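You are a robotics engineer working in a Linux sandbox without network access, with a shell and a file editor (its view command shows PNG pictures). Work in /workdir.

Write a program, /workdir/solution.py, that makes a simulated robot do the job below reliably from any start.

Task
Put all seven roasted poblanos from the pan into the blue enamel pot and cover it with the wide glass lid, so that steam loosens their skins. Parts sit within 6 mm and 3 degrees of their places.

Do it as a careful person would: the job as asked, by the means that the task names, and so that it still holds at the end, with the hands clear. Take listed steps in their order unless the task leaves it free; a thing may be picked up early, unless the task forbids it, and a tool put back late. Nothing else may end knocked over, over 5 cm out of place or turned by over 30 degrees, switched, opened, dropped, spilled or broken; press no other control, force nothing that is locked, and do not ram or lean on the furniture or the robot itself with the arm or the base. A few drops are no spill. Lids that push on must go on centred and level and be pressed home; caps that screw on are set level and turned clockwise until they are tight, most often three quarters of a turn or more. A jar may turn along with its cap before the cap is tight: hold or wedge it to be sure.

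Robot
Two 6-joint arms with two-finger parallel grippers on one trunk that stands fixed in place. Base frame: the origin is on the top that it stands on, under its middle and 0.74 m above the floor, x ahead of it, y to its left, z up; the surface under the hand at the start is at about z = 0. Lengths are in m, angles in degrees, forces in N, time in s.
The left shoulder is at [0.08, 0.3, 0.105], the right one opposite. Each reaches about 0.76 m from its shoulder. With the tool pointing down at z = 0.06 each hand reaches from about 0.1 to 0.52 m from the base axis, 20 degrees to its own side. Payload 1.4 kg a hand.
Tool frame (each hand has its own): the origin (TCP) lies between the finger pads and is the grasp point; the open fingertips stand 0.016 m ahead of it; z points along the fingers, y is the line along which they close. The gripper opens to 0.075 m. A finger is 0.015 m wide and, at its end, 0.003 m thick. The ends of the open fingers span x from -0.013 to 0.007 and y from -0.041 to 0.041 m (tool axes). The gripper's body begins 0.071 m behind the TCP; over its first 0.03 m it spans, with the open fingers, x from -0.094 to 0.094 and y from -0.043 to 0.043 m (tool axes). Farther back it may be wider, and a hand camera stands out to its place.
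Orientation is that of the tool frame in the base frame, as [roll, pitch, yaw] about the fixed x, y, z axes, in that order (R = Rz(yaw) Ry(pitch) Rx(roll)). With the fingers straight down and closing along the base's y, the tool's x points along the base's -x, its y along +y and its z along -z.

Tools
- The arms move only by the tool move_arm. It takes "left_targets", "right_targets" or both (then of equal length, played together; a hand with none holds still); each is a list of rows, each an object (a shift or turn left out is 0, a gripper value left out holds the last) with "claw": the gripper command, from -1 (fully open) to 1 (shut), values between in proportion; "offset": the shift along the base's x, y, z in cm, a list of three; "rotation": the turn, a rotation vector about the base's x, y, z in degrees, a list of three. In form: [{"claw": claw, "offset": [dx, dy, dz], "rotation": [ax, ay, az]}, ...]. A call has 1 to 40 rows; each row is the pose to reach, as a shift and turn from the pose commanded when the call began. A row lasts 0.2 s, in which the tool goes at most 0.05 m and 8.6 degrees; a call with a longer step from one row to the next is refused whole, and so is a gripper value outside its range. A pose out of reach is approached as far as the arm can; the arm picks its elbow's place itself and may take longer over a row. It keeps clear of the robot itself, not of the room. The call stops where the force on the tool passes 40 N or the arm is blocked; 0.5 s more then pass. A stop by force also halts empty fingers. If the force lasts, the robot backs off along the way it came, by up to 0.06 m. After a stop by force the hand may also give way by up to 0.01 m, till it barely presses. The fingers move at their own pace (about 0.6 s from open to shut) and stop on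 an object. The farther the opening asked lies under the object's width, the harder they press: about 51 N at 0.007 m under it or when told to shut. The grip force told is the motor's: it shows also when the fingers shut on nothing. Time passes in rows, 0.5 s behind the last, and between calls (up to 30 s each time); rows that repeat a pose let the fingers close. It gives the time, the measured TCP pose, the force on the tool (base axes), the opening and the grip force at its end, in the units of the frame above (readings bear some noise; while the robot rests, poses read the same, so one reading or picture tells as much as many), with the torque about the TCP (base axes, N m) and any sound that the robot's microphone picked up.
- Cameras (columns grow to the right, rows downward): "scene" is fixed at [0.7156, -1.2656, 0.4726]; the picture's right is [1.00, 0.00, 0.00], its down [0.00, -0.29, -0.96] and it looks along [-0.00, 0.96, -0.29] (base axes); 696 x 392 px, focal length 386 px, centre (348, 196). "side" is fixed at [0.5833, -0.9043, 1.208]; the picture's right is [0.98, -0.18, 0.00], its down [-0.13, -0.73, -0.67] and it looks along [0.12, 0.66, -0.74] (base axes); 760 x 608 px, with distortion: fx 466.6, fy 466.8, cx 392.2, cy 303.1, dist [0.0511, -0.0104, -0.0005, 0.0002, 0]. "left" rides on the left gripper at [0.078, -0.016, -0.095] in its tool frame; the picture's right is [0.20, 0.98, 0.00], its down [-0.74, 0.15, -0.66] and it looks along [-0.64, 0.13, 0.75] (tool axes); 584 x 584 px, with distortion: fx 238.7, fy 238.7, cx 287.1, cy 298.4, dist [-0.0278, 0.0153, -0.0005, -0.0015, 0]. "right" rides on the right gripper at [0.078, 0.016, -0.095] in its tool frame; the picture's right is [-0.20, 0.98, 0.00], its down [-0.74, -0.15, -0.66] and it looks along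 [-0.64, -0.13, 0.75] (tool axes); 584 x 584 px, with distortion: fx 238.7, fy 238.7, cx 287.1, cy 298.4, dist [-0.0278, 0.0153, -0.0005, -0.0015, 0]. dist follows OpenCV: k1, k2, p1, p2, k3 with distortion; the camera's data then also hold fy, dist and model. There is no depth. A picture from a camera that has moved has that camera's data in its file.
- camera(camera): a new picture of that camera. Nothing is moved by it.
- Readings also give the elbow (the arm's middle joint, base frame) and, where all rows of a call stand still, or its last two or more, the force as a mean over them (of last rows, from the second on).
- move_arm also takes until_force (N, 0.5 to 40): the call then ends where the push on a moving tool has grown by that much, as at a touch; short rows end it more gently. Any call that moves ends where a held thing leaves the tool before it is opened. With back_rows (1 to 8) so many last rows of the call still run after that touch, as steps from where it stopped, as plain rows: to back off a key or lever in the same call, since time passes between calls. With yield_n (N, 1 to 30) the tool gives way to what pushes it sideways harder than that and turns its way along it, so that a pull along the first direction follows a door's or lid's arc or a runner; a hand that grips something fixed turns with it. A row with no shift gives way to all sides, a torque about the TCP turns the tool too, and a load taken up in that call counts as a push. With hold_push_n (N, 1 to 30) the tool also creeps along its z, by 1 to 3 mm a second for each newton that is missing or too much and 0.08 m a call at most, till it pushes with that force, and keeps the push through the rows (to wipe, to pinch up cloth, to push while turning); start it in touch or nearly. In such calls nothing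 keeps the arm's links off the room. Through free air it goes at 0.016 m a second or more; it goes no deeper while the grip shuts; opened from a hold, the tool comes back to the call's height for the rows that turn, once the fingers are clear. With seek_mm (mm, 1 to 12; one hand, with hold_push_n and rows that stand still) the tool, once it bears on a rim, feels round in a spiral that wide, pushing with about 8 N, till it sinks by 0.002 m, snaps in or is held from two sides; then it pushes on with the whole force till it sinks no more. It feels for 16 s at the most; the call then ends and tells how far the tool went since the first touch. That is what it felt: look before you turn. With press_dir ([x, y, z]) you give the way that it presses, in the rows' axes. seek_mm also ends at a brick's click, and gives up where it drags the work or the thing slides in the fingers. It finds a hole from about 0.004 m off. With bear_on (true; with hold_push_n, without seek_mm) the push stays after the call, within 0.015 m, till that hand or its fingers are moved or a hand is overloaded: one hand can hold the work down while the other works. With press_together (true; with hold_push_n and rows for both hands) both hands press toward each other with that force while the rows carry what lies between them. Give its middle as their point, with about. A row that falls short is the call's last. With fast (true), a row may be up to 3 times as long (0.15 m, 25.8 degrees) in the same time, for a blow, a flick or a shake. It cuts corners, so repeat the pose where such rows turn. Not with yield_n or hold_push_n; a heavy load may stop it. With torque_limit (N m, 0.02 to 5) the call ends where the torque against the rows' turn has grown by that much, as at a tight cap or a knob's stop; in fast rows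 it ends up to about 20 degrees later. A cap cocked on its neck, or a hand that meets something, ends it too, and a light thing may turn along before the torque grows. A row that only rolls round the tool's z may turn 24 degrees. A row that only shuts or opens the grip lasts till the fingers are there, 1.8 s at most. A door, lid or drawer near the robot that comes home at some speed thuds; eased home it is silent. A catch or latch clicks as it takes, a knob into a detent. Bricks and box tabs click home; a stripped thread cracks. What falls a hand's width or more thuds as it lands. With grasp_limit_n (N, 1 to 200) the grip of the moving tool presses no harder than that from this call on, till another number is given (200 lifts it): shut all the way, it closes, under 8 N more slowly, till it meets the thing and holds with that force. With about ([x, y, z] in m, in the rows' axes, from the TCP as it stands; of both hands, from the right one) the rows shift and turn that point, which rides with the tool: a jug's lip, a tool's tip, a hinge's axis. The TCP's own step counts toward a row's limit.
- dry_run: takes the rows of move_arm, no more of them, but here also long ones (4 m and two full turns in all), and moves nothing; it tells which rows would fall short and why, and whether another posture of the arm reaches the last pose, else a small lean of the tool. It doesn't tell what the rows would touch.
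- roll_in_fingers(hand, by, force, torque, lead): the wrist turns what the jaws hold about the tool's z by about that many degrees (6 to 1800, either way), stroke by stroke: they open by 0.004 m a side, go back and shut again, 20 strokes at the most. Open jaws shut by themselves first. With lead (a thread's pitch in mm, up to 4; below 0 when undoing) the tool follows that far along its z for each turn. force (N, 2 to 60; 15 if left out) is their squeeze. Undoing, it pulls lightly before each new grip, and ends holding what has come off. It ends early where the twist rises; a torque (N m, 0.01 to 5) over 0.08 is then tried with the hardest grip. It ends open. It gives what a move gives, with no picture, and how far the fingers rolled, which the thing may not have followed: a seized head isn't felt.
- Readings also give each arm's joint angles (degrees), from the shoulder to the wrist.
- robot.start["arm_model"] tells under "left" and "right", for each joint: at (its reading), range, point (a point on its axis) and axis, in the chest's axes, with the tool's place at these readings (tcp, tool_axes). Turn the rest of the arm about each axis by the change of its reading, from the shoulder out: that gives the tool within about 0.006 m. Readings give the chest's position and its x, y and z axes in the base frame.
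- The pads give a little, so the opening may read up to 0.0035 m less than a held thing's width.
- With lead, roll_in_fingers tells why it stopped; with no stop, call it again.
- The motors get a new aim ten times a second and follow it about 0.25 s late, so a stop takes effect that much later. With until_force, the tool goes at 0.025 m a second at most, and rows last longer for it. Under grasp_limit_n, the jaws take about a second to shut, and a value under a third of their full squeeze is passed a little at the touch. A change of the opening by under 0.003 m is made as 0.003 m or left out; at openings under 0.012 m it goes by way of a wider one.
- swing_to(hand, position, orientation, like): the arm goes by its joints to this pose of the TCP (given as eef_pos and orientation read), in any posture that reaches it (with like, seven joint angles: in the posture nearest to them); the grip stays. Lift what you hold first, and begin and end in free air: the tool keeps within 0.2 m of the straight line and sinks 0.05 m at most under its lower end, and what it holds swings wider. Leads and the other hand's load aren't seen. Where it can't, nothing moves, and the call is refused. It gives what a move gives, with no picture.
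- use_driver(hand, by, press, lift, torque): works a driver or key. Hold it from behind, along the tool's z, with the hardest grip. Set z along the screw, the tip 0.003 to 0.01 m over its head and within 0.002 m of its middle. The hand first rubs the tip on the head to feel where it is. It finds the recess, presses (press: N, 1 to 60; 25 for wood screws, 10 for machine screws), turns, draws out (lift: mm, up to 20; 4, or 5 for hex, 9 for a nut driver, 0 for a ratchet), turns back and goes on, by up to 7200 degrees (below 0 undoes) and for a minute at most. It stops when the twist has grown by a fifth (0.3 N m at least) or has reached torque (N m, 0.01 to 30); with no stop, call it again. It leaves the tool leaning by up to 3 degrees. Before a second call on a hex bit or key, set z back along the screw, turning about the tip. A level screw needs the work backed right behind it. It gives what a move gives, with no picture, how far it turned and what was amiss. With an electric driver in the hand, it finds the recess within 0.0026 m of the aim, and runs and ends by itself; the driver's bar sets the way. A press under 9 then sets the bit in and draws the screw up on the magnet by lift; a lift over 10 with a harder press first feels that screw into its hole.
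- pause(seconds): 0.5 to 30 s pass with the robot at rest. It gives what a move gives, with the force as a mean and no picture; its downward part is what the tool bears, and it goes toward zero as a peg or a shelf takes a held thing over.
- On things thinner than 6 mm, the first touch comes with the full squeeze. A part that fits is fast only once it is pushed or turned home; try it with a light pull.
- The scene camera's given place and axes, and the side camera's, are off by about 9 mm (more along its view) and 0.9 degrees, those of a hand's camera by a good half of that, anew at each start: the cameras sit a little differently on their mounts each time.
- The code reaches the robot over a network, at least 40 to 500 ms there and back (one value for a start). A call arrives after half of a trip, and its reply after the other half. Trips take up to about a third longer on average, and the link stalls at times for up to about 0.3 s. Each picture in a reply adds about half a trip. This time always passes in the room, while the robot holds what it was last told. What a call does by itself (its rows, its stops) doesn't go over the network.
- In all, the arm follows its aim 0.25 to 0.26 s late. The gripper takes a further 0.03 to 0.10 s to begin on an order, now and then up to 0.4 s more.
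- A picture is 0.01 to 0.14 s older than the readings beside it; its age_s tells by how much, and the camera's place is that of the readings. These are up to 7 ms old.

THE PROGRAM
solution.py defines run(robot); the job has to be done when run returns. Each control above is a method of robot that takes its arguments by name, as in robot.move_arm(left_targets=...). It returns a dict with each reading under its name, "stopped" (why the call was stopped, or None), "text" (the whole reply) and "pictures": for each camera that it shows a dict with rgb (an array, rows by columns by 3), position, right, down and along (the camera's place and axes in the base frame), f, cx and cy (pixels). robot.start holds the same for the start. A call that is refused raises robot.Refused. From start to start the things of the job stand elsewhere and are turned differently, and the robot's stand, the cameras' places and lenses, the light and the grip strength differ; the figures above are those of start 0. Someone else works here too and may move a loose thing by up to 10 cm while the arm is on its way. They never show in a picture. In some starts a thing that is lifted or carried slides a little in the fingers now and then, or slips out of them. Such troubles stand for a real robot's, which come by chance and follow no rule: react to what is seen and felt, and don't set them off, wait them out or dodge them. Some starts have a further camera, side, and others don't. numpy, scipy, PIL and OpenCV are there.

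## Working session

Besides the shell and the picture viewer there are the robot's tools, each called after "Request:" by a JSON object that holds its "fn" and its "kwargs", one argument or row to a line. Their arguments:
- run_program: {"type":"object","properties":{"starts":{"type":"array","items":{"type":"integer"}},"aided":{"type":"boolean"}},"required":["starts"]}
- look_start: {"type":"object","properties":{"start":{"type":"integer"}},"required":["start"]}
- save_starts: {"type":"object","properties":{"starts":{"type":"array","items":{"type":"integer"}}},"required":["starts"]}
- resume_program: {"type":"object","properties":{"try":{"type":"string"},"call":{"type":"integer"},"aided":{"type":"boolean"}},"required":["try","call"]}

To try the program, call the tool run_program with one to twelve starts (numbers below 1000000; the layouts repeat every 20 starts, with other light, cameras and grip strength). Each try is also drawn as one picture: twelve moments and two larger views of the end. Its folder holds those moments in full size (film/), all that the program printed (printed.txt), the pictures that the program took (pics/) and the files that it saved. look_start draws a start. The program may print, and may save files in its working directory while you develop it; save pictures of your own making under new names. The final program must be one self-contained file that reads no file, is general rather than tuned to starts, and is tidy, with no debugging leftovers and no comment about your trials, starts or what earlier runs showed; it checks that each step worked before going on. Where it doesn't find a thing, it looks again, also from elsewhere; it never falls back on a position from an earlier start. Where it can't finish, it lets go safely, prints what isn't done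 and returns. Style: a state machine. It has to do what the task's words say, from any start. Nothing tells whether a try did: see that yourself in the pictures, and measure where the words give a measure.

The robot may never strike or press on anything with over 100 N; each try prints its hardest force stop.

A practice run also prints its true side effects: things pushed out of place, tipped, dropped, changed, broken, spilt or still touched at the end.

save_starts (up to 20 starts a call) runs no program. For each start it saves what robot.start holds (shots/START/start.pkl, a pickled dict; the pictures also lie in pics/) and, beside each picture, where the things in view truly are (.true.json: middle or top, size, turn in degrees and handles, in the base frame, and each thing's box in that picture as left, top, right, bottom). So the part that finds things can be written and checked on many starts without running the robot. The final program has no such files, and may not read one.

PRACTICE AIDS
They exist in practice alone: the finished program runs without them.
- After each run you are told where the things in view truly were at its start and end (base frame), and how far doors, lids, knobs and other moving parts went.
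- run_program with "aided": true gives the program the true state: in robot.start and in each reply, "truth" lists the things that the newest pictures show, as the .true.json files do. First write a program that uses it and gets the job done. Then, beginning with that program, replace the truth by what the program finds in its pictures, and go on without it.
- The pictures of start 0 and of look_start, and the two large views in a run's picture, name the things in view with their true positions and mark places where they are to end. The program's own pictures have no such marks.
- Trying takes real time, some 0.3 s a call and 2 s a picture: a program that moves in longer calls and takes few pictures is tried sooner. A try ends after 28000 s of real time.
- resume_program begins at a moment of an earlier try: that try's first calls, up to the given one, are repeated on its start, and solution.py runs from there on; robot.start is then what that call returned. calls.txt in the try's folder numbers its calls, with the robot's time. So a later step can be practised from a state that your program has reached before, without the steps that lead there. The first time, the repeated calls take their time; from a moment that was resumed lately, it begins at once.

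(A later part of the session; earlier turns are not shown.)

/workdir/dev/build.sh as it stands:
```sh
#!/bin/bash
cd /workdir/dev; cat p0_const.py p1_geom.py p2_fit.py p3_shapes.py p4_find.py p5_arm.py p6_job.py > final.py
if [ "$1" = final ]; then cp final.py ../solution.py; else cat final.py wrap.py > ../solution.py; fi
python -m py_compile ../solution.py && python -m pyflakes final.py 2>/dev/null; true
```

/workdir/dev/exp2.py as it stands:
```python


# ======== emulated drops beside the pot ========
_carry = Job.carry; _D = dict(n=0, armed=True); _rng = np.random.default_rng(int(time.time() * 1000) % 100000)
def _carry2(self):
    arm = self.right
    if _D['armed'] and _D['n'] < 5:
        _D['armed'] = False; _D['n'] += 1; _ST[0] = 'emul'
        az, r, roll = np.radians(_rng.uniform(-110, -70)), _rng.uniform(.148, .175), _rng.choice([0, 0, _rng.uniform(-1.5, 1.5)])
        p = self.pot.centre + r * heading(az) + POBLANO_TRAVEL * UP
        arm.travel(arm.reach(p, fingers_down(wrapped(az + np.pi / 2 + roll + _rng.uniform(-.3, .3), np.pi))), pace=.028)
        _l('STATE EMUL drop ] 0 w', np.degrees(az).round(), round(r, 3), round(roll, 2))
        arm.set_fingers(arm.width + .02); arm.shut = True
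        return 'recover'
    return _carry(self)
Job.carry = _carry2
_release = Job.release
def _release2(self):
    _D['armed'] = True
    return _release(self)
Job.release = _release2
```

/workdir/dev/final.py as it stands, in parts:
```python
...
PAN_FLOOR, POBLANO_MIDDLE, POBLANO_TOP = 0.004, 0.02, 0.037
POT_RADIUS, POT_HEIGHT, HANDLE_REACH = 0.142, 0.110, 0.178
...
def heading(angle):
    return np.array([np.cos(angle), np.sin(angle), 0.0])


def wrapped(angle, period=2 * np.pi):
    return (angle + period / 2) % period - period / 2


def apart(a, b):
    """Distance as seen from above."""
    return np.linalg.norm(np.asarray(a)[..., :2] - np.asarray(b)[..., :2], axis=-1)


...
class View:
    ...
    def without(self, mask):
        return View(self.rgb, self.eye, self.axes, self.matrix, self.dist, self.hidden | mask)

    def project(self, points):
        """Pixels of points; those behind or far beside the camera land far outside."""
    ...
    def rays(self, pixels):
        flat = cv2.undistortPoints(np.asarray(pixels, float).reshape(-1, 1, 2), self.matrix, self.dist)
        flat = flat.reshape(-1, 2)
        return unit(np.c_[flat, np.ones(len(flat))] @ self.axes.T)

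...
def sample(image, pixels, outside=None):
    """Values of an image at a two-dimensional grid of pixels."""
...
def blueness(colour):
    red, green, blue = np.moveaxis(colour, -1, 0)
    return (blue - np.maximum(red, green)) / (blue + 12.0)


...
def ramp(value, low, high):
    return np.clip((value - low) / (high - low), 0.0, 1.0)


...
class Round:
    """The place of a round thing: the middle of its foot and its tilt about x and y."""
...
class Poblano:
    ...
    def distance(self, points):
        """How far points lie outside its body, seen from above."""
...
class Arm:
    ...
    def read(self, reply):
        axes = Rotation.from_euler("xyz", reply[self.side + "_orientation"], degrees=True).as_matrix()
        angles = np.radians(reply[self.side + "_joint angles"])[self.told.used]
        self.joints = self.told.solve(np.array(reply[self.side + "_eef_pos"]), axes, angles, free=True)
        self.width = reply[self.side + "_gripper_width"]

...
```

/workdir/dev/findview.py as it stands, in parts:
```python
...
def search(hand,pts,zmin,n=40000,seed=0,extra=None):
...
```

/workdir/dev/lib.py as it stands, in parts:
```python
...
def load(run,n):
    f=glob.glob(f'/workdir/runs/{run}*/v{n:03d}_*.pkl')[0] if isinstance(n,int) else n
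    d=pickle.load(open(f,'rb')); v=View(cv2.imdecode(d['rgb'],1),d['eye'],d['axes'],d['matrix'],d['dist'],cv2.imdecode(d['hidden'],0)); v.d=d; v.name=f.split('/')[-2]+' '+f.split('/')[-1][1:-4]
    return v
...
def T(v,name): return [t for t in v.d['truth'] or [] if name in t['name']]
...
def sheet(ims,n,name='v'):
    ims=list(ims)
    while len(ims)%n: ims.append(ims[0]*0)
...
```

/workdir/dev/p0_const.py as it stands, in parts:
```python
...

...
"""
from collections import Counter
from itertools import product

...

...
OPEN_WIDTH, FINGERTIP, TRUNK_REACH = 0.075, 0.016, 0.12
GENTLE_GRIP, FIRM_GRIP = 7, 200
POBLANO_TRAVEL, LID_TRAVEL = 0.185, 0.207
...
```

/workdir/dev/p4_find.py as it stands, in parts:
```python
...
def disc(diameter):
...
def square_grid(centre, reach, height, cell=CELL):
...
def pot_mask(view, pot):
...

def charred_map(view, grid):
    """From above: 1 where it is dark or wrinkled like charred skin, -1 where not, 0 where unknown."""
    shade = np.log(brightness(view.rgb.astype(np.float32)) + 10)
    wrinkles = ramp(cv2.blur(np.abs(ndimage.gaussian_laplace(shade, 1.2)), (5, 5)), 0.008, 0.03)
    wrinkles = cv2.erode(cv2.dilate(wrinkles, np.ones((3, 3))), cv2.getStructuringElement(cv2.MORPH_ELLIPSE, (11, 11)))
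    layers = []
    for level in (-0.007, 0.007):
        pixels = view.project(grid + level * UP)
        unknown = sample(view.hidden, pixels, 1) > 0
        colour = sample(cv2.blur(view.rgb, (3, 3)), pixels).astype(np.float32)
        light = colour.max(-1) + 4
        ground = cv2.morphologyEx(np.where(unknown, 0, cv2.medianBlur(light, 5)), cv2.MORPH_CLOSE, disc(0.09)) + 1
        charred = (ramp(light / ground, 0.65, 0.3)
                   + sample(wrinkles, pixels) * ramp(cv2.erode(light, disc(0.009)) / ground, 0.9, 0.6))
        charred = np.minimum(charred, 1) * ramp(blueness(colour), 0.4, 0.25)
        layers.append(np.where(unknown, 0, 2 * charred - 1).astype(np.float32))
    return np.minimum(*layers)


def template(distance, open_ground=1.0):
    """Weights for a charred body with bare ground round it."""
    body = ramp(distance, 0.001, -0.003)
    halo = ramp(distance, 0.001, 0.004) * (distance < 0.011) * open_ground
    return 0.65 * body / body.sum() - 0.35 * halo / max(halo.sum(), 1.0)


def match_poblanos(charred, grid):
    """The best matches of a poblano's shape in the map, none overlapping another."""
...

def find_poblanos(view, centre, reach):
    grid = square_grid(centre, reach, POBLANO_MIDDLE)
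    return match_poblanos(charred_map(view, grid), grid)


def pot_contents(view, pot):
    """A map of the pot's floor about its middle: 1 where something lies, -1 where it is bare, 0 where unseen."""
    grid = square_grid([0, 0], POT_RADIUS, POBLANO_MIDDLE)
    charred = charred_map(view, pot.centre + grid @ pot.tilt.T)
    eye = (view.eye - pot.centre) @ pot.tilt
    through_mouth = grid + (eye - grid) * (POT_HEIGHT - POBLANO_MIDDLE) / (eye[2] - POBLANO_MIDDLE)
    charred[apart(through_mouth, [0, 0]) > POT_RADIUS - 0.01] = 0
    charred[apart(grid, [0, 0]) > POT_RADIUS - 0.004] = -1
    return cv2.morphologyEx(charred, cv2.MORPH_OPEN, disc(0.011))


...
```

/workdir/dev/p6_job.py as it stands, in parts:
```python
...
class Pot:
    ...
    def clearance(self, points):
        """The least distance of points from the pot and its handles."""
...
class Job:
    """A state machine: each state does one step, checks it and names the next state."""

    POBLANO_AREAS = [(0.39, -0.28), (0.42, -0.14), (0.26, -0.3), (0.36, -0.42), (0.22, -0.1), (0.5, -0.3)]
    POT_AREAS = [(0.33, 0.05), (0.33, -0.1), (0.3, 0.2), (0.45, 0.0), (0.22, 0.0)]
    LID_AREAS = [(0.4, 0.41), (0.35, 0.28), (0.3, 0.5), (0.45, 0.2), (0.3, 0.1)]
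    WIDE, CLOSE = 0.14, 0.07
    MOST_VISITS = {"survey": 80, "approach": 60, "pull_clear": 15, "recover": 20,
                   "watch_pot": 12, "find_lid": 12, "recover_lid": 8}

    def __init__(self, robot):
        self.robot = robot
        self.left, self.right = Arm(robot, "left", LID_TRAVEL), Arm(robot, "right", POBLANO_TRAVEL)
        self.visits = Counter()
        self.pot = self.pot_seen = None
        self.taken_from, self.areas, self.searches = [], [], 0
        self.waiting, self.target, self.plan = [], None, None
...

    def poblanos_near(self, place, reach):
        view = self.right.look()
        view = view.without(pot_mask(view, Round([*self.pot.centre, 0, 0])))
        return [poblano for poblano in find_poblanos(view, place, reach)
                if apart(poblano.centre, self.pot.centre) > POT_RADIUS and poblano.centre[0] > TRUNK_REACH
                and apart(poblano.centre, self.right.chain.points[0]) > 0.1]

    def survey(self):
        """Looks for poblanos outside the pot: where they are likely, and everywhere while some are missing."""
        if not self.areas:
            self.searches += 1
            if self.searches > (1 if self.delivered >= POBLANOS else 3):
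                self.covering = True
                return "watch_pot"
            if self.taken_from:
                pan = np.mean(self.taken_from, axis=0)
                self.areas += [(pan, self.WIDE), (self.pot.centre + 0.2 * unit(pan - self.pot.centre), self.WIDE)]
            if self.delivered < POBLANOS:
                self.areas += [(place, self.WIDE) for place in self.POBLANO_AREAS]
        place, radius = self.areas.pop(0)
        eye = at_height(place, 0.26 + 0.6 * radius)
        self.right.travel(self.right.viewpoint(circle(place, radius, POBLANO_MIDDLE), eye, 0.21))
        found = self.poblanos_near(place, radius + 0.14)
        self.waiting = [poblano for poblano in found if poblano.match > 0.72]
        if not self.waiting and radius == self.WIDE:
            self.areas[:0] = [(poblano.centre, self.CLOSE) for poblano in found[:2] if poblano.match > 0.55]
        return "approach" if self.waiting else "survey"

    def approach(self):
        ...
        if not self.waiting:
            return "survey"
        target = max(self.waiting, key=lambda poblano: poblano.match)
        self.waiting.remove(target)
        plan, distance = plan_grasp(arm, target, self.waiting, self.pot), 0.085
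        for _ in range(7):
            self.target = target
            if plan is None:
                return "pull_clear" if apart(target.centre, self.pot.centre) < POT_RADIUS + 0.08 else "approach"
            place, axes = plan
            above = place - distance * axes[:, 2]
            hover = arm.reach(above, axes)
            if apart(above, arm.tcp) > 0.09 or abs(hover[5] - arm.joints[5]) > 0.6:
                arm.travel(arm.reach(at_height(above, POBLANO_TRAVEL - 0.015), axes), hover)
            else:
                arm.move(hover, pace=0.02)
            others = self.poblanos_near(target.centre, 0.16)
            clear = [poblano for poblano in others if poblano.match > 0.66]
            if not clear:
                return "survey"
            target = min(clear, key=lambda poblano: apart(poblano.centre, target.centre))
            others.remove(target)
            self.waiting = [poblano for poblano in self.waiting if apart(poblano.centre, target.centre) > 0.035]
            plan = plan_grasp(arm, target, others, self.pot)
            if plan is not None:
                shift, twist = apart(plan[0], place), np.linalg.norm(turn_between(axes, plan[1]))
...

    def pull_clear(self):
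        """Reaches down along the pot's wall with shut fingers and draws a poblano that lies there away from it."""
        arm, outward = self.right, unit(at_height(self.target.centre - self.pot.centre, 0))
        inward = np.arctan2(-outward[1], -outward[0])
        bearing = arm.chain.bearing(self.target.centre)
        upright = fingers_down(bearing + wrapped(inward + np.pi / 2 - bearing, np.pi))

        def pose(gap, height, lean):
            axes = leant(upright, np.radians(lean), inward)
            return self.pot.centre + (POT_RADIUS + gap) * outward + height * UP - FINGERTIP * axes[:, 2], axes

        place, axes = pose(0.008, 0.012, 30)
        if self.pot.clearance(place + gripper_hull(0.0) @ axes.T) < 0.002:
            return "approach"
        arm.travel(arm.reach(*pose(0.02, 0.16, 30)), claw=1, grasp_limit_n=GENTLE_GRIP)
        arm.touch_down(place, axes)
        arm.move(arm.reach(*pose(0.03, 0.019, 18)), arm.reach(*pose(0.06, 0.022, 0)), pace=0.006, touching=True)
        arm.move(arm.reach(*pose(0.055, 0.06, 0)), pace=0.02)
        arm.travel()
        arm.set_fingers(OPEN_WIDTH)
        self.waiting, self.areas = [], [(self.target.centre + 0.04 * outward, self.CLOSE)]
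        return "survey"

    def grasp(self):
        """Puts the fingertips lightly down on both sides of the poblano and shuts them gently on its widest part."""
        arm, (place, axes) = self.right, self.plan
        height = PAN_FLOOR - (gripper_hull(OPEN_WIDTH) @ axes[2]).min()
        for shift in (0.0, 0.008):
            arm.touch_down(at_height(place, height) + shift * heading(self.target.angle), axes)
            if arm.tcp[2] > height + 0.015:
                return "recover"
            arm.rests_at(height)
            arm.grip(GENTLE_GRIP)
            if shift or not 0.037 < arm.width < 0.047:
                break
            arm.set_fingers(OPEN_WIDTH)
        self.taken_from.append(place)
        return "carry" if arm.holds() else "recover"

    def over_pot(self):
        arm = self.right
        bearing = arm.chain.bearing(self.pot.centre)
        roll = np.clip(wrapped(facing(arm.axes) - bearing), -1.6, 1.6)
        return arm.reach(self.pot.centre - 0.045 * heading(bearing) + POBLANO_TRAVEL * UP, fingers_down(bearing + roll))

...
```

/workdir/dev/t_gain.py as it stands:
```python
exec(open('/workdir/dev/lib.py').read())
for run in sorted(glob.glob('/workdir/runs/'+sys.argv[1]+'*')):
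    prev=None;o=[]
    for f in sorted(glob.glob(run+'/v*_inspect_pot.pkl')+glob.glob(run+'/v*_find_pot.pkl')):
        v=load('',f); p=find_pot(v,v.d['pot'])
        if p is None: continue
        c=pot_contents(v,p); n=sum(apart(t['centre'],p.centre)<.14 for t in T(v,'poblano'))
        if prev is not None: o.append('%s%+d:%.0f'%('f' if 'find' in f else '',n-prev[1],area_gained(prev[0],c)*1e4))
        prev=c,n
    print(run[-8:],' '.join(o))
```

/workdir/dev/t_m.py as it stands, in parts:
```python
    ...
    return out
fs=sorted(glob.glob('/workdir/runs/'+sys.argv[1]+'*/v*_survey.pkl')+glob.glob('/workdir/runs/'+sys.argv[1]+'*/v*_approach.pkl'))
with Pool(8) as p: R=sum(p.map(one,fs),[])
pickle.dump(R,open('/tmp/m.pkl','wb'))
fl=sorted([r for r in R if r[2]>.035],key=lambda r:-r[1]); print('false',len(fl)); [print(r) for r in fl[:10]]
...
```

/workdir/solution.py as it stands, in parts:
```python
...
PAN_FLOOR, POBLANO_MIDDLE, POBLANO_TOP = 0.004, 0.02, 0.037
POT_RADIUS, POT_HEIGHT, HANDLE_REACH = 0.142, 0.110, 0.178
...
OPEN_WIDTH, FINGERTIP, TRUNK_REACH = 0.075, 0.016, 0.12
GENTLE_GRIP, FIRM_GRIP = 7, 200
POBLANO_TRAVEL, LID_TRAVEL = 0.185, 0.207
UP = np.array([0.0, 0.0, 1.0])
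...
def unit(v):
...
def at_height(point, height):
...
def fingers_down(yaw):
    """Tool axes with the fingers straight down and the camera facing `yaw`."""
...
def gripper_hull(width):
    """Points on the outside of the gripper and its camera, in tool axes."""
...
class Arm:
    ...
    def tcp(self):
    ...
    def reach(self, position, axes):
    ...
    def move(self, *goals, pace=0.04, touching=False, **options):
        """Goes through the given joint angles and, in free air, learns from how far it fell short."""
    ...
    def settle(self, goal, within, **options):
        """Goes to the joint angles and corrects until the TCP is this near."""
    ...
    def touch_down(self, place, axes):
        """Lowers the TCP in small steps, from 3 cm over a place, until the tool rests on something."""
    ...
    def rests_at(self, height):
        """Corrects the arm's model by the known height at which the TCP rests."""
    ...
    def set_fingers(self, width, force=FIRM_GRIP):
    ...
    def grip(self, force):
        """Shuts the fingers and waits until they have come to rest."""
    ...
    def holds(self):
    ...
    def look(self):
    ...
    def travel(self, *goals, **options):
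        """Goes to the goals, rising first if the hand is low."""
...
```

Request:
{"fn": "run_program", "kwargs": {
  "starts": [26],
  "aided": true
}}

```text
start 26: the program ran to its end; ended at 101 s after 56 calls; force stops 0; side effects: none; picture: runs/016_start26/film.png
truly, at the start (base frame, m): blue enamel pot middle [0.35, 0.08, 0.055], turned 165.0 degrees; roasted poblano middle [0.487, -0.186, 0.021], turned -156.0 degrees; roasted poblano middle [0.411, -0.17, 0.021], turned 13.0 degrees; roasted poblano middle [0.331, -0.186, 0.021], turned -159.0 degrees; roasted poblano middle [0.251, -0.185, 0.021], turned -169.0 degrees; roasted poblano middle [0.455, -0.312, 0.021], turned 28.0 degrees; roasted poblano middle [0.368, -0.327, 0.021], turned -170.0 degrees; roasted poblano middle [0.285, -0.312, 0.021], turned 23.0 degrees; wide glass lid middle [0.37, 0.419, 0.03], turned 91.0 degrees; roasting pan middle [0.37, -0.25, 0.007], turned 90.0 degrees; mill spindle middle [0.255, -0.498, 0.098], turned 90.0 degrees; spindle block middle [0.255, -0.52, 0.019], turned 90.0 degrees; crank washer middle [0.255, -0.548, 0.039], turned 90.0 degrees; clay dish middle [0.11, -0.505, 0.019], turned 90.0 degrees; nylon bush middle [0.195, -0.602, 0.012], turned 90.0 degrees; wing nut middle [0.275, -0.65, 0.01], turned -170.0 degrees
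truly, at the end (base frame, m): blue enamel pot middle [0.35, 0.08, 0.055], turned 165.0 degrees; roasted poblano middle [0.487, -0.186, 0.021], turned -151.0 degrees; roasted poblano middle [0.411, -0.17, 0.021], turned 17.0 degrees; roasted poblano middle [0.33, -0.186, 0.021], turned -154.0 degrees; roasted poblano middle [0.251, -0.185, 0.021], turned -164.0 degrees; roasted poblano middle [0.455, -0.312, 0.021], turned 32.0 degrees; roasted poblano middle [0.368, -0.327, 0.021], turned -165.0 degrees; roasted poblano middle [0.282, -0.314, 0.021], turned 32.0 degrees; wide glass lid middle [0.37, 0.419, 0.03], turned 91.0 degrees; roasting pan middle [0.37, -0.25, 0.007], turned 90.0 degrees; mill spindle middle [0.255, -0.498, 0.098], turned 90.0 degrees; spindle block middle [0.255, -0.52, 0.019], turned 90.0 degrees; crank washer middle [0.255, -0.548, 0.039], turned 90.0 degrees; clay dish middle [0.11, -0.505, 0.019], turned 90.0 degrees; nylon bush middle [0.195, -0.602, 0.012], turned 90.0 degrees; wing nut middle [0.275, -0.65, 0.01], turned -170.0 degrees
[(7, 5.7, 0.049), (7, 7.5, 0.0488), (11, 6.9, 0.049), (7, 8.1, 0.049), (11, 7.1, 0.049), (16, 13.5, 0.0481), (7, 4.6, 0.0499), (22, 19.0, 0.0476), (7, 5.4, 0.0499)]
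{'find_pot': 1, 'approach': 2, 'survey': 1} in 0 covered False t 100.6
```

```bash
cd /workdir/dev; sed -i 's/^GENTLE_GRIP, FIRM_GRIP = 7, 200/GENTLE_GRIP, FIRM_GRIP = 13, 200/' p0_const.py; sed -i 's/0.037 < arm.width < 0.047/0.037 < arm.width < 0.046/' p6_job.py; ./build.sh; cat > ditch.py <<'E'
import re,glob,sys,pickle,numpy as np
for run in sorted(glob.glob('/workdir/runs/'+sys.argv[1]+'*')):
    print(run[-9:]); prev=None; acts=[]; st=''
    for l in open(run+'/dev.log'):
        if l.startswith('STATE'): st=l.split()[1]; first=True
        if st in('EMUL','pull_clear','grasp','release') and first and ('move' in l or st=='EMUL'):
            m=re.search(r'lean (\S+) roll (\S+)',l); acts.append(st+(m.group(1) if m and st=='grasp' else '')); first=False
        if l.strip().startswith('look'):
            d=pickle.load(open(glob.glob(run+'/v%03d_*'%int(l.split()[1]))[0],'rb'))
            if not d['truth']: continue
            pot=[t for t in d['truth'] if 'pot' in t['name']]; pan=[t for t in d['truth'] if 'pan' in t['name']]
            if not pot or not pan: continue
            c=np.array(pot[0]['centre'][:2]); o=[]
            for t in d['truth']:
                e=np.array(t['centre'][:2])-c
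                if 'pobl' in t['name'] and .14<np.hypot(*e)<.235 and t['centre'][2]<.06: o.append('r%.0f az%.0f z%.0f t%d y%d'%(np.hypot(*e)*1e3,np.degrees(np.arctan2(e[1],e[0])),t['centre'][2]*1e3,t['tilt'],t['yaw']))
            s=(sorted(o),'rim %.0f'%((c[1]-pan[0]['centre'][1]-.15)*1e3))
            if acts and (s!=prev or any('pull' in a for a in acts)): print('  ',l.split()[1],acts,*s)
            if s!=prev or acts: acts=[]
            prev=s
E
python ditch.py 011
```

```text
11_start3
   7 ['grasp0', 'EMUL'] ['r205 az-95 z26 t81 y-75'] rim 199
   11 ['grasp0'] ['r205 az-95 z26 t80 y-74'] rim 199
   15 ['grasp0', 'EMUL'] ['r207 az-96 z26 t79 y-57', 'r231 az-73 z27 t79 y86'] rim 199
   19 ['grasp0'] ['r207 az-96 z25 t81 y-64', 'r231 az-73 z27 t79 y86'] rim 199
   30 ['grasp0'] ['r208 az-96 z25 t81 y-64', 'r231 az-73 z27 t79 y86'] rim 199
   34 ['grasp0', 'EMUL'] ['r176 az-109 z13 t98 y104', 'r230 az-95 z16 t94 y101', 'r231 az-73 z27 t79 y86'] rim 199
   46 ['grasp0'] ['r176 az-109 z13 t98 y104', 'r230 az-95 z16 t94 y101', 'r231 az-73 z27 t79 y85'] rim 199
   50 ['grasp24'] ['r176 az-109 z13 t98 y104', 'r230 az-95 z16 t94 y101'] rim 199
   54 ['grasp0'] ['r176 az-109 z13 t97 y105'] rim 199
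11_start5
   7 ['grasp0', 'EMUL'] ['r212 az-64 z26 t91 y-105'] rim 185
   11 ['grasp0'] ['r215 az-65 z25 t93 y-119'] rim 185
   21 ['grasp12'] ['r216 az-65 z25 t93 y-119'] rim 185
   25 ['grasp0', 'EMUL'] ['r164 az-75 z26 t104 y141'] rim 185
   41 ['grasp0', 'EMUL'] ['r164 az-75 z26 t104 y142', 'r221 az-49 z33 t61 y-105'] rim 185
   45 ['grasp0'] ['r163 az-76 z17 t90 y135', 'r226 az-42 z23 t79 y-99'] rim 195
   51 ['grasp0'] ['r163 az-76 z17 t90 y-74', 'r220 az-41 z23 t80 y-108'] rim 197
   52 ['release'] ['r163 az-76 z17 t90 y-95', 'r220 az-41 z23 t80 y-108'] rim 197
   55 ['pull_clear'] ['r180 az-77 z17 t90 y119', 'r219 az-41 z17 t90 y-10'] rim 208
   59 ['grasp10'] ['r186 az-77 z17 t90 y114', 'r219 az-41 z17 t90 y-10'] rim 211
   65 ['pull_clear'] ['r193 az-77 z17 t90 y109', 'r219 az-41 z17 t90 y-10'] rim 215
   68 ['grasp10'] ['r198 az-78 z17 t90 y119', 'r219 az-41 z17 t90 y-10'] rim 217
   72 ['grasp10'] ['r200 az-78 z17 t90 y-108', 'r219 az-41 z17 t90 y-10'] rim 220
   76 ['grasp12'] ['r185 az-77 z17 t90 y103', 'r219 az-41 z17 t90 y-10'] rim 223
11_start9
   7 ['grasp0', 'EMUL'] ['r163 az-97 z22 t99 y-50'] rim 187
   11 ['grasp0'] ['r163 az-97 z22 t99 y-49'] rim 187
   12 ['release'] ['r164 az-96 z20 t96 y-54'] rim 189
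   15 ['grasp12', 'EMUL'] ['r165 az-96 z20 t96 y-49'] rim 190
   19 ['grasp0'] ['r165 az-96 z20 t96 y-51'] rim 190
   24 ['grasp0', 'EMUL'] ['r166 az-96 z19 t94 y-59'] rim 190
   32 ['grasp0', 'EMUL'] ['r166 az-96 z19 t93 y-76'] rim 191
   36 ['grasp0'] ['r166 az-96 z19 t92 y-79'] rim 191
   37 ['release'] ['r166 az-96 z19 t92 y-80'] rim 191
   41 ['grasp12', 'EMUL'] ['r165 az-97 z18 t91 y-93'] rim 192
   46 ['grasp3'] ['r165 az-97 z18 t91 y-89'] rim 192
```

```bash
cd /workdir/dev; ls ../runs/011_start3/v*survey* | sed 's/.*v0*\([0-9]*\)_.*/\1/' | paste -sd, | cut -c1-60;  ls ../runs/011_start9/v*survey* | sed 's/.*v0*\([0-9]*\)_.*/\1/' | paste -sd, | cut -c1-80; python t_sv.py 011_start3:56,57 011_start9:52,53
```

```text
4,8,16,35,43,56,57,58,59,60,61,62,63,64,65,66,67,68,69,70,71
4,8,16,21,25,33,38,42,43,52,53,54,55,56,57,58,59,60,61,62,63,64,65,66,67,68,69,7
```

View /workdir/dev/v.png

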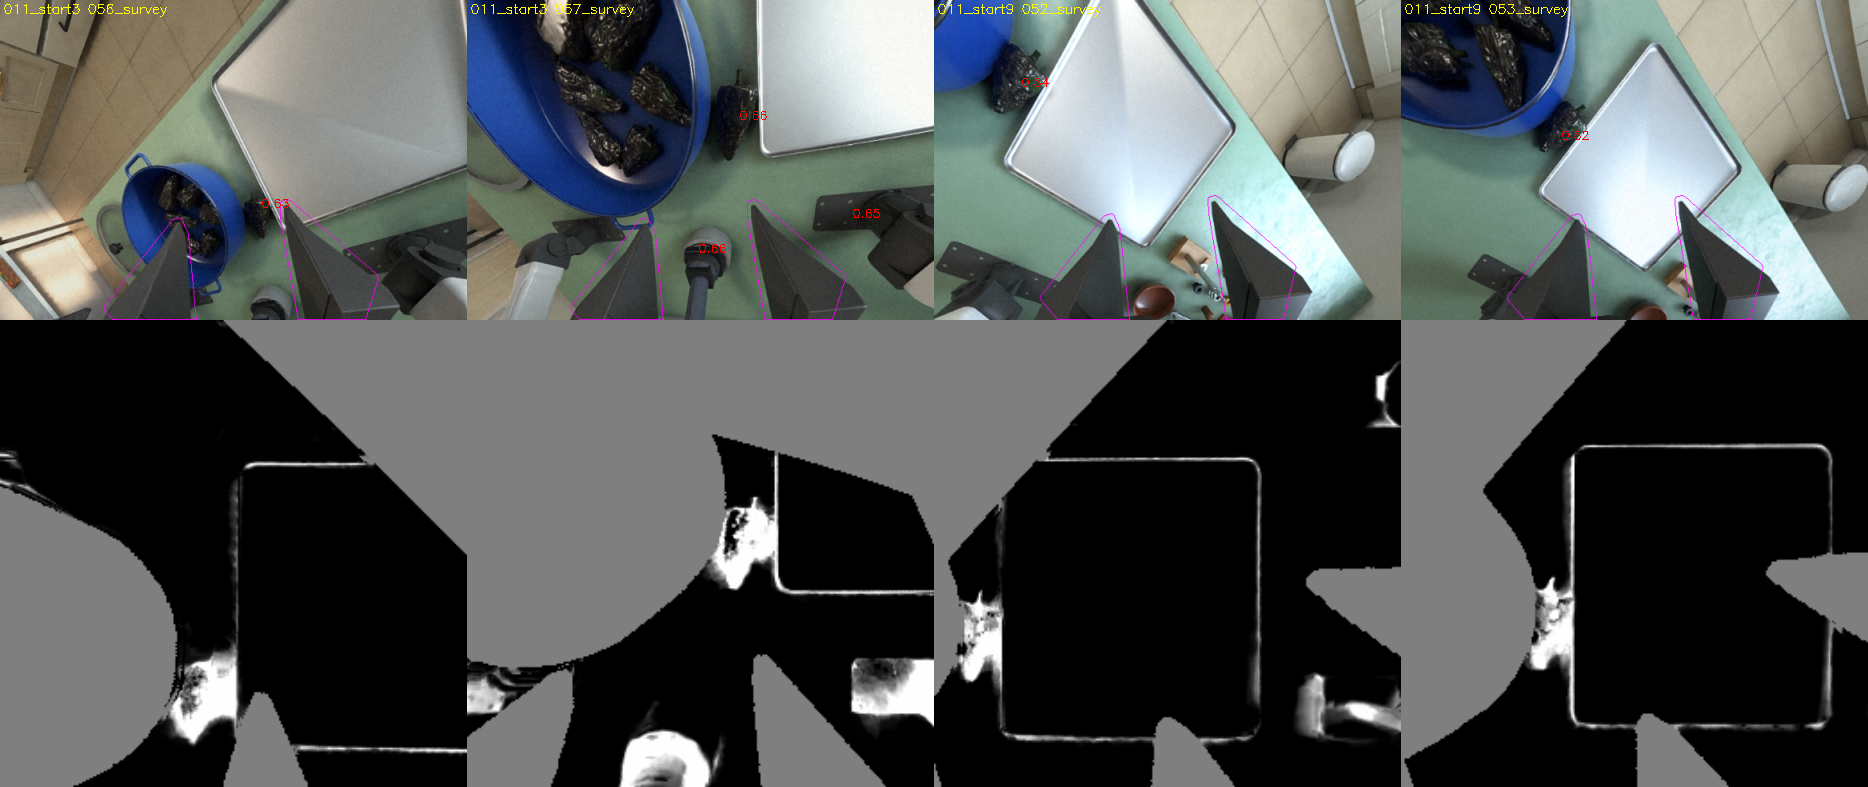

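```bash
cd /workdir/dev; cat > t_m2.py <<'E'
exec(open('/workdir/dev/lib.py').read())
from multiprocessing import Pool
src=open('/workdir/dev/p4_find.py').read(); cm=src[src.index('def charred_map'):src.index('def template')]
exec(cm.replace('def charred_map(view, grid)','def cm2(view, grid, fill)').replace('np.where(unknown, 0, cv2.medianBlur(light, 5))','np.where(unknown, fill * np.median(light[~unknown]) if (~unknown).any() else 0, cv2.medianBlur(light, 5)).astype(np.float32)'))
VAR=[(0,0,0),(.6,0,0),(.6,1,0),(.6,1,1),(.9,1,1)]
def one(f):
    v=load('',f)
    if v.d['pot'] is None or not v.d['truth']: return []
    r=v.rays([[292,170]])[0]; c=v.eye+r*(v.eye[2]-.02)/-r[2]; pot=v.d['pot']
    v2=v.without(pot_mask(v,Round([*pot,0,0]))); g=square_grid(c,.26 if 'survey' in f else .16,POBLANO_MIDDLE)
    P=[t['centre'] for t in T(v,'poblano') if t['centre'][2]<.06 and apart(t['centre'],pot)>.14]
    out=[]
    for k,(fill,wall,morph) in enumerate(VAR):
        m=cm2(v2,g,fill)
        if wall: m[apart(g,pot)<POT_RADIUS]=-1
        if morph: m=cv2.morphologyEx(cv2.morphologyEx(m,cv2.MORPH_CLOSE,disc(.005)),cv2.MORPH_OPEN,disc(.009))
        for p in match_poblanos(m,g):
            if apart(p.centre,pot)<POT_RADIUS or p.centre[0]<.12 or apart(p.centre,[.08,-.3])<.1: continue
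            ds=[apart(p.centre,q) for q in P]+[9]; j=int(np.argmin(ds))
            out.append((k,v.name,float(p.match),float(ds[j]),float(apart(P[j],pot)) if ds[j]<9 else 9,p.centre[:2].round(3).tolist()))
    return out
fs=sorted(sum([glob.glob('/workdir/runs/'+r+'*/v*_survey.pkl')+glob.glob('/workdir/runs/'+r+'*/v*_approach.pkl')[::(1 if r=='011' else 3)] for r in ('011','014','008')],[]))
with Pool(2) as p: R=sum(p.map(one,fs),[])
pickle.dump(R,open('/tmp/m.pkl','wb'))
for k,v in enumerate(VAR):
    fl=sorted([r for r in R if r[0]==k and r[3]>.05],key=lambda r:-r[2])
    print(v,'false',[(r[1][4:].replace('start','').replace('_survey','s').replace('_approach','a'),round(r[2],2)) for r in fl[:7]])
    for nm,sel in (('ditch',lambda r:r[4]<.19),('rest',lambda r:r[4]>=.19)):
        t=np.array([r[2] for r in R if r[0]==k and r[3]<.03 and sel(r)]); print('   ',nm,len(t),np.percentile(t,[10,25,50,75,90]).round(2))
E
time python t_m2.py
```

```text
(0, 0, 0) false [('1 016a', 0.9), ('0 060a', 0.79), ('1 015a', 0.78), ('1 061a', 0.78), ('1 085a', 0.76), ('1 086a', 0.73), ('1 077a', 0.71)]
    ditch 98 [0.46 0.51 0.6  0.65 0.73]
    rest 717 [0.61 0.75 0.84 0.89 0.93]
(0.6, 0, 0) false [('1 016a', 0.9), ('1 015a', 0.78), ('0 060a', 0.77), ('1 061a', 0.75), ('1 085a', 0.75), ('1 086a', 0.73), ('1 077a', 0.71)]
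    ditch 113 [0.53 0.58 0.63 0.66 0.71]
    rest 720 [0.61 0.75 0.84 0.89 0.93]
(0.6, 1, 0) false [('1 016a', 0.9), ('1 015a', 0.78), ('0 060a', 0.77), ('1 061a', 0.75), ('1 085a', 0.75), ('1 086a', 0.73), ('1 077a', 0.71)]
    ditch 116 [0.5  0.59 0.64 0.7  0.73]
    rest 720 [0.61 0.75 0.84 0.89 0.93]
(0.6, 1, 1) false [('1 016a', 0.91), ('1 015a', 0.79), ('0 060a', 0.78), ('1 061a', 0.75), ('1 085a', 0.74), ('1 086a', 0.74), ('1 077a', 0.72)]
    ditch 115 [0.54 0.62 0.67 0.72 0.75]
    rest 724 [0.61 0.76 0.84 0.9  0.93]
(0.9, 1, 1) false [('1 016a', 0.91), ('1 065a', 0.82), ('1 015a', 0.79), ('0 060a', 0.79), ('0 064a', 0.74), ('1 061a', 0.74), ('1 077a', 0.73)]
    ditch 122 [0.57 0.65 0.69 0.73 0.75]
    rest 739 [0.55 0.75 0.84 0.9  0.93]
real	3m13.367s
user	6m7.730s
sys	0m3.381s
```

```bash
cd /workdir/dev; python - <<'E'
import pickle
R=pickle.load(open('/tmp/m.pkl','rb'))
for k in (0,3,4):
    fl=sorted([r for r in R if r[0]==k and r[3]>.05 and not r[1].startswith('008')],key=lambda r:-r[2]); print(k,[(r[1],round(r[2],2),r[5]) for r in fl[:6]])
E
cat > t_sv2.py <<'E'
exec(open('/workdir/dev/t_m2.py').read().split('VAR=')[0])
ims=[]
for a in sys.argv[1:]:
    r,ns=a.split(':')
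    for n in ns.split(','):
        v=load(r,int(n)); pot=v.d['pot']; c=min([t['centre'] for t in T(v,'poblano') if apart(t['centre'],pot)>.14],key=lambda q:apart(q,pot))
        v2=v.without(pot_mask(v,Round([*pot,0,0]))); g=square_grid(c,.16,POBLANO_MIDDLE); m=cm2(v2,g,.8); m[apart(g,pot)<POT_RADIUS]=-1
        m=cv2.morphologyEx(cv2.morphologyEx(m,cv2.MORPH_CLOSE,disc(.005)),cv2.MORPH_OPEN,disc(.009)); F=match_poblanos(m,g)
        g2=square_grid(c,.1,POBLANO_MIDDLE,.0007); top=sample(v.rgb,v.project(g2))[::-1,::-1,::-1]; top=(255*(top/255)**.55).astype(np.uint8)
        mp=cv2.cvtColor(((m[30:-30,30:-30][::-1,::-1]+1)*127).astype(np.uint8),cv2.COLOR_GRAY2BGR); mp=cv2.resize(mp,top.shape[:2])
        for p in F[:2]:
            cs=cv2.findContours((p.distance(g2)<0)[::-1,::-1].astype(np.uint8).copy(),cv2.RETR_LIST,cv2.CHAIN_APPROX_NONE)[0]; cv2.drawContours(mp,cs,-1,(0,0,255),1)
        cv2.putText(mp,' '.join('%.2f'%p.match for p in F[:2]),(3,15),0,.5,(0,255,255),1)
        ims.append(np.vstack([top,mp]))
sheet(ims,min(6,len(ims)))
E
python t_sv2.py 011_start3:57,58 011_start9:52,53 011_start5:55,62
```

```text
0 [('014_start33 004_survey', 0.51, [0.304, -0.569]), ('011_start3 048_approach', 0.47, [0.5, -0.168]), ('011_start9 056_survey', 0.45, [0.291, -0.568]), ('011_start9 076_survey', 0.44, [0.29, -0.57]), ('011_start5 013_approach', 0.43, [0.349, -0.086]), ('011_start5 023_approach', 0.42, [0.282, -0.084])]
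3 [('014_start33 004_survey', 0.5, [0.304, -0.567]), ('011_start3 048_approach', 0.48, [0.5, -0.17]), ('011_start9 056_survey', 0.44, [0.291, -0.568]), ('011_start9 076_survey', 0.44, [0.29, -0.57]), ('011_start5 013_approach', 0.44, [0.347, -0.086]), ('011_start5 023_approach', 0.41, [0.288, -0.086])]
4 [('014_start31 035_survey', 0.62, [0.364, -0.086]), ('014_start31 029_survey', 0.56, [0.368, -0.093]), ('011_start5 008_survey', 0.51, [0.323, -0.091]), ('014_start33 004_survey', 0.5, [0.304, -0.567]), ('011_start3 048_approach', 0.48, [0.5, -0.17]), ('014_start31 034_survey', 0.47, [0.361, -0.093])]
```

View /workdir/dev/v.png

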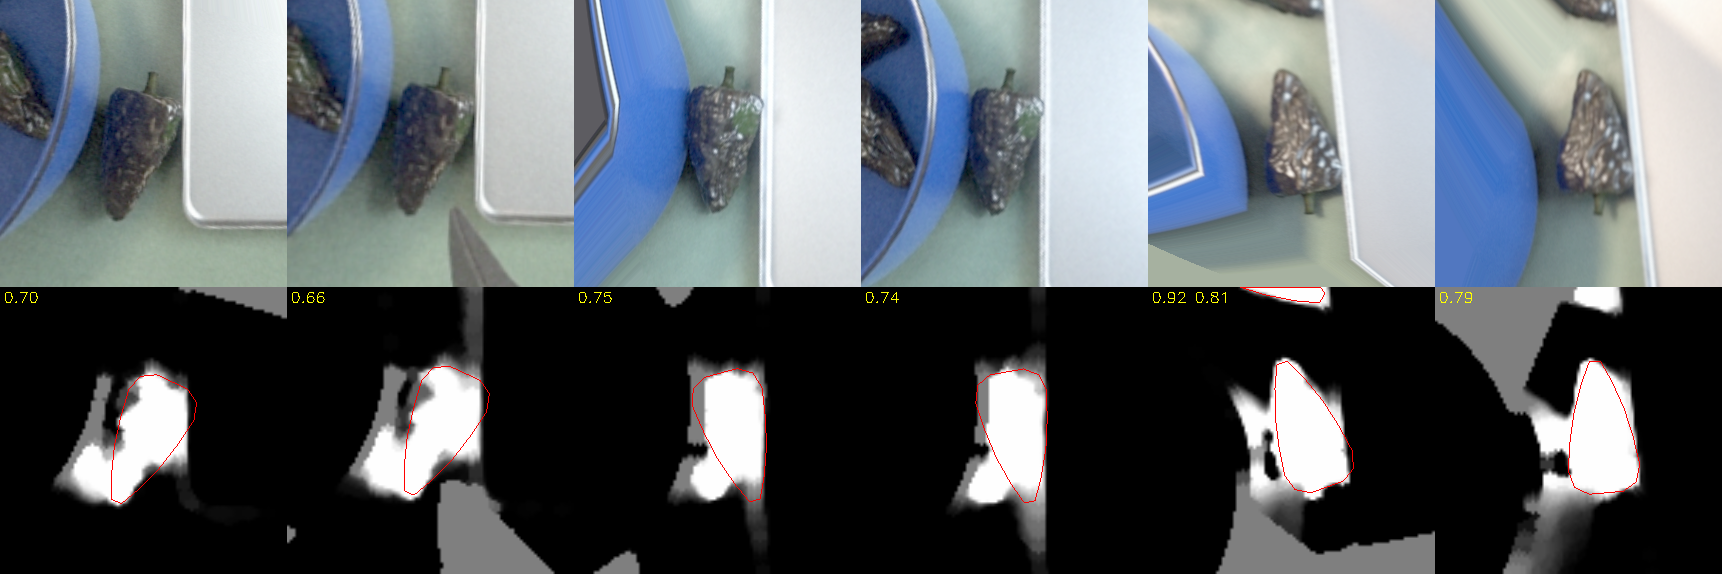

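```bash
cd /workdir/dev; python - <<'E'
s=open('t_m2.py').read()
s=s.replace("def cm2(view, grid, fill)')","def cm2(view, grid, fill, gate=1)').replace('* ramp(blueness(colour), 0.4, 0.25)','* ramp(blueness(colour), *((0.4, 0.25) if gate else (0.6,0.45)))')")
s=s.replace("VAR=[(0,0,0),(.6,0,0),(.6,1,0),(.6,1,1),(.9,1,1)]","VAR=[(0,0,0,1),(.6,1,1,1),(.6,1,1,0)]").replace("(fill,wall,morph) in","(fill,wall,morph,gate) in").replace("cm2(v2,g,fill)","cm2(v2,g,fill,gate)").replace("('011','014','008')","('011','014')")
s=s.replace("p.centre[:2].round(3).tolist()))","p.centre[:2].round(3).tolist(),p.angle))")
s+='''
A={}
for r in R:
    if r[0]==0 and r[2]>.75 and 'approach' in r[1]: A.setdefault(r[1],[]).append(r)
for k in (1,2):
    D=[]
    for r in R:
        for a in A.get(r[1],[]) if r[0]==k else []:
            if apart(a[5],r[5])<.02: D.append([np.subtract(r[5],a[5])@heading(a[6])[:2]*1e3,np.degrees(wrapped(r[6]-a[6])),r[2]-a[2]])
    D=np.array(D); print(k,len(D),D.mean(0),D.std(0),(abs(D[:,1])>90).sum())
'''
open('t_m2.py','w').write(s)
E
time python t_m2.py
```

```text
(0, 0, 0, 1) false [('33 004s', 0.51), ('3 048a', 0.47), ('9 056s', 0.45), ('9 076s', 0.44), ('5 013a', 0.43), ('5 023a', 0.42), ('5 024a', 0.4)]
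    ditch 98 [0.46 0.51 0.6  0.65 0.73]
    rest 556 [0.63 0.76 0.84 0.9  0.93]
(0.6, 1, 1, 1) false [('33 004s', 0.5), ('3 048a', 0.48), ('9 056s', 0.44), ('9 076s', 0.44), ('5 013a', 0.44), ('5 023a', 0.41), ('5 024a', 0.4)]
    ditch 115 [0.54 0.62 0.67 0.72 0.75]
    rest 562 [0.63 0.76 0.84 0.9  0.93]
(0.6, 1, 1, 0) false [('33 004s', 0.5), ('3 048a', 0.48), ('9 056s', 0.44), ('9 076s', 0.44), ('5 013a', 0.44), ('5 023a', 0.42), ('5 024a', 0.4)]
    ditch 125 [0.5  0.65 0.7  0.73 0.76]
    rest 562 [0.63 0.76 0.84 0.9  0.93]
1 248 [-0.0234 -0.1815  0.0076] [0.8324 1.2162 0.0121] 0
2 247 [-0.0465 -0.1619  0.0069] [0.8313 1.2622 0.0147] 0
real	1m41.638s
user	3m17.163s
sys	0m2.254s
```

```bash
cd /workdir/dev; python - <<'E'
def sub(f,a,b):
    s=open(f).read(); assert s.count(a)==1,(f,a,s.count(a)); open(f,'w').write(s.replace(a,b))
def between(f,a,b,new):
    s=open(f).read(); i=s.index(a); j=s.index(b,i); open(f,'w').write(s[:i]+new+s[j:])
sub('p4_find.py','def charred_map(view, grid):','def charred_map(view, grid, bluest):')
sub('p4_find.py','''        ground = cv2.morphologyEx(np.where(unknown, 0, cv2.medianBlur(light, 5)), cv2.MORPH_CLOSE, disc(0.09)) + 1
''','''        ground = cv2.medianBlur(light, 5)
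        ground[unknown] = 0 if unknown.all() else 0.6 * np.median(light[~unknown])
        ground = cv2.morphologyEx(ground, cv2.MORPH_CLOSE, disc(0.09)) + 1
''')
sub('p4_find.py','ramp(blueness(colour), 0.4, 0.25)','ramp(blueness(colour), bluest + 0.15, bluest)')
between('p4_find.py','def find_poblanos','def pot_contents','''def find_poblanos(view, centre, reach, pot_centre):
    """The poblanos near a place, outside the pot."""
    grid = square_grid(centre, reach, POBLANO_MIDDLE)
    charred = charred_map(view.without(pot_mask(view, Round([*pot_centre, 0, 0]))), grid, 0.45)
    charred[apart(grid, pot_centre) < POT_RADIUS] = -1
    charred = cv2.morphologyEx(charred, cv2.MORPH_CLOSE, disc(0.005))
    return match_poblanos(cv2.morphologyEx(charred, cv2.MORPH_OPEN, disc(0.009)), grid)


''')
sub('p4_find.py','pot.centre + grid @ pot.tilt.T)','pot.centre + grid @ pot.tilt.T, 0.25)')
between('p6_job.py','    def poblanos_near','    def survey','''    def poblanos_near(self, place, reach):
        return [poblano for poblano in find_poblanos(self.right.look(), place, reach, self.pot.centre)
                if poblano.centre[0] > TRUNK_REACH and apart(poblano.centre, self.right.chain.points[0]) > 0.1]

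    def least_match(self):
        """How well a poblano has to match; less when the search for a missing one is repeated."""
        return 0.7 - 0.05 * max(self.searches - 1, 0)

''')
sub('p6_job.py','poblano.match > 0.72]','poblano.match > self.least_match()]')
sub('p6_job.py','poblano.match > 0.66]','poblano.match > self.least_match() - 0.06]')
sub('p6_job.py','''                return "pull_clear" if apart(target.centre, self.pot.centre) < POT_RADIUS + 0.08 else "approach"
''','''                at_pot = apart(target.centre, self.pot.centre) < POT_RADIUS + 0.1
                return "make_room" if at_pot and self.visits["make_room"] < 2 else "approach"
''')
sub('p6_job.py','''"pull_clear": 15, "recover": 20,
                   ''','''"recover": 20, ''')
between('p6_job.py','    def pull_clear','    def over_pot','''    def make_room(self):
        """Pushes the pot a little, with shut fingers, away from a poblano that lies against it."""
        arm, away = self.right, unit(at_height(self.pot.centre - self.target.centre, 0))
        axes = fingers_down(np.arctan2(away[1], away[0]))
        start = self.pot.centre - (HANDLE_REACH + 0.025) * away + 0.1 * UP
        touch = start + (self.pot.clearance(start[None]) - 0.007) * away
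        arm.travel(arm.reach(at_height(start, POBLANO_TRAVEL), axes), claw=1, grasp_limit_n=GENTLE_GRIP)
        arm.move(arm.reach(start, axes), pace=0.02)
        arm.move(arm.reach(touch + 0.045 * away, axes), pace=0.008, touching=True)
        self.pot.centre = self.pot.centre + ((arm.tcp - touch) @ away) * away
        arm.move(arm.reach(touch, axes), pace=0.02)
        self.areas.insert(0, (self.target.centre, self.CLOSE))
        return "inspect_pot"

    def grasp(self):
        """Puts the fingertips lightly down on both sides of the poblano and shuts them gently on its widest part."""
        arm, (place, axes) = self.right, self.plan
        place = at_height(place, PAN_FLOOR - (gripper_hull(OPEN_WIDTH) @ axes[2]).min())
        arm.touch_down(place, axes)
        if arm.tcp[2] > place[2] + 0.015:
            return "recover"
        arm.rests_at(place[2])
        arm.grip(GENTLE_GRIP)
        on_taper, with_pan_rim = 0.037 < arm.width < 0.046, arm.width > 0.0502
        if on_taper or with_pan_rim:
            shift = 0.008 * heading(self.target.angle) + 0.003 * UP if on_taper else 0.013 * UP
            arm.set_fingers(OPEN_WIDTH)
            arm.settle(arm.reach(place + shift, axes), 0.002, pace=0.008)
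            arm.grip(GENTLE_GRIP)
        self.taken_from.append(place)
        return "carry" if arm.holds() else "recover"

''')
for f in ('wrap.py','summ.py','ditch.py'):
    s=open(f).read(); open(f,'w').write(s.replace('pull_clear','make_room').replace("'pull' in a","'room' in a"))
s=open('exp2.py').read()
s=s.replace("_rng.uniform(.148, .175), _rng.choice([0, 0, _rng.uniform(-1.5, 1.5)])","_rng.uniform(.16, .172), _rng.choice([0, 0, 0, _rng.uniform(-1., 1.)])").replace("_D['n'] < 5","_D['n'] < 4 and not self.visits['make_room'] and not [t for t in _TRUTH[0] or [] if 'pobl' in t['name'] and .14 < apart(t['centre'], self.pot.centre) < .19]")
open('exp2.py','w').write(s)
E
./build.sh; cat exp2.py >> ../solution.py; python t_gain.py 010 | head -6
```

```text
_start24 +1:38 +1:28 +1:29 +1:44 +1:76 +1:17 +1:36
_start25 +1:43 +1:22 +1:34 +1:36 +1:52 +1:28 +1:51
_start29 +1:30 +1:26 f+0:7 +1:23 +1:44 f+0:5 +1:32 +1:63 +1:2
_start30 +1:37 +1:20 +1:47 +1:13 +1:23 +1:38 +1:49
_start32 +1:30 +1:21 +1:37 +1:40 +1:9 +1:58 +1:25
_start34 +1:42 +1:23 +1:29 +1:38 +1:54 +1:28 f+0:-1 +1:41
```

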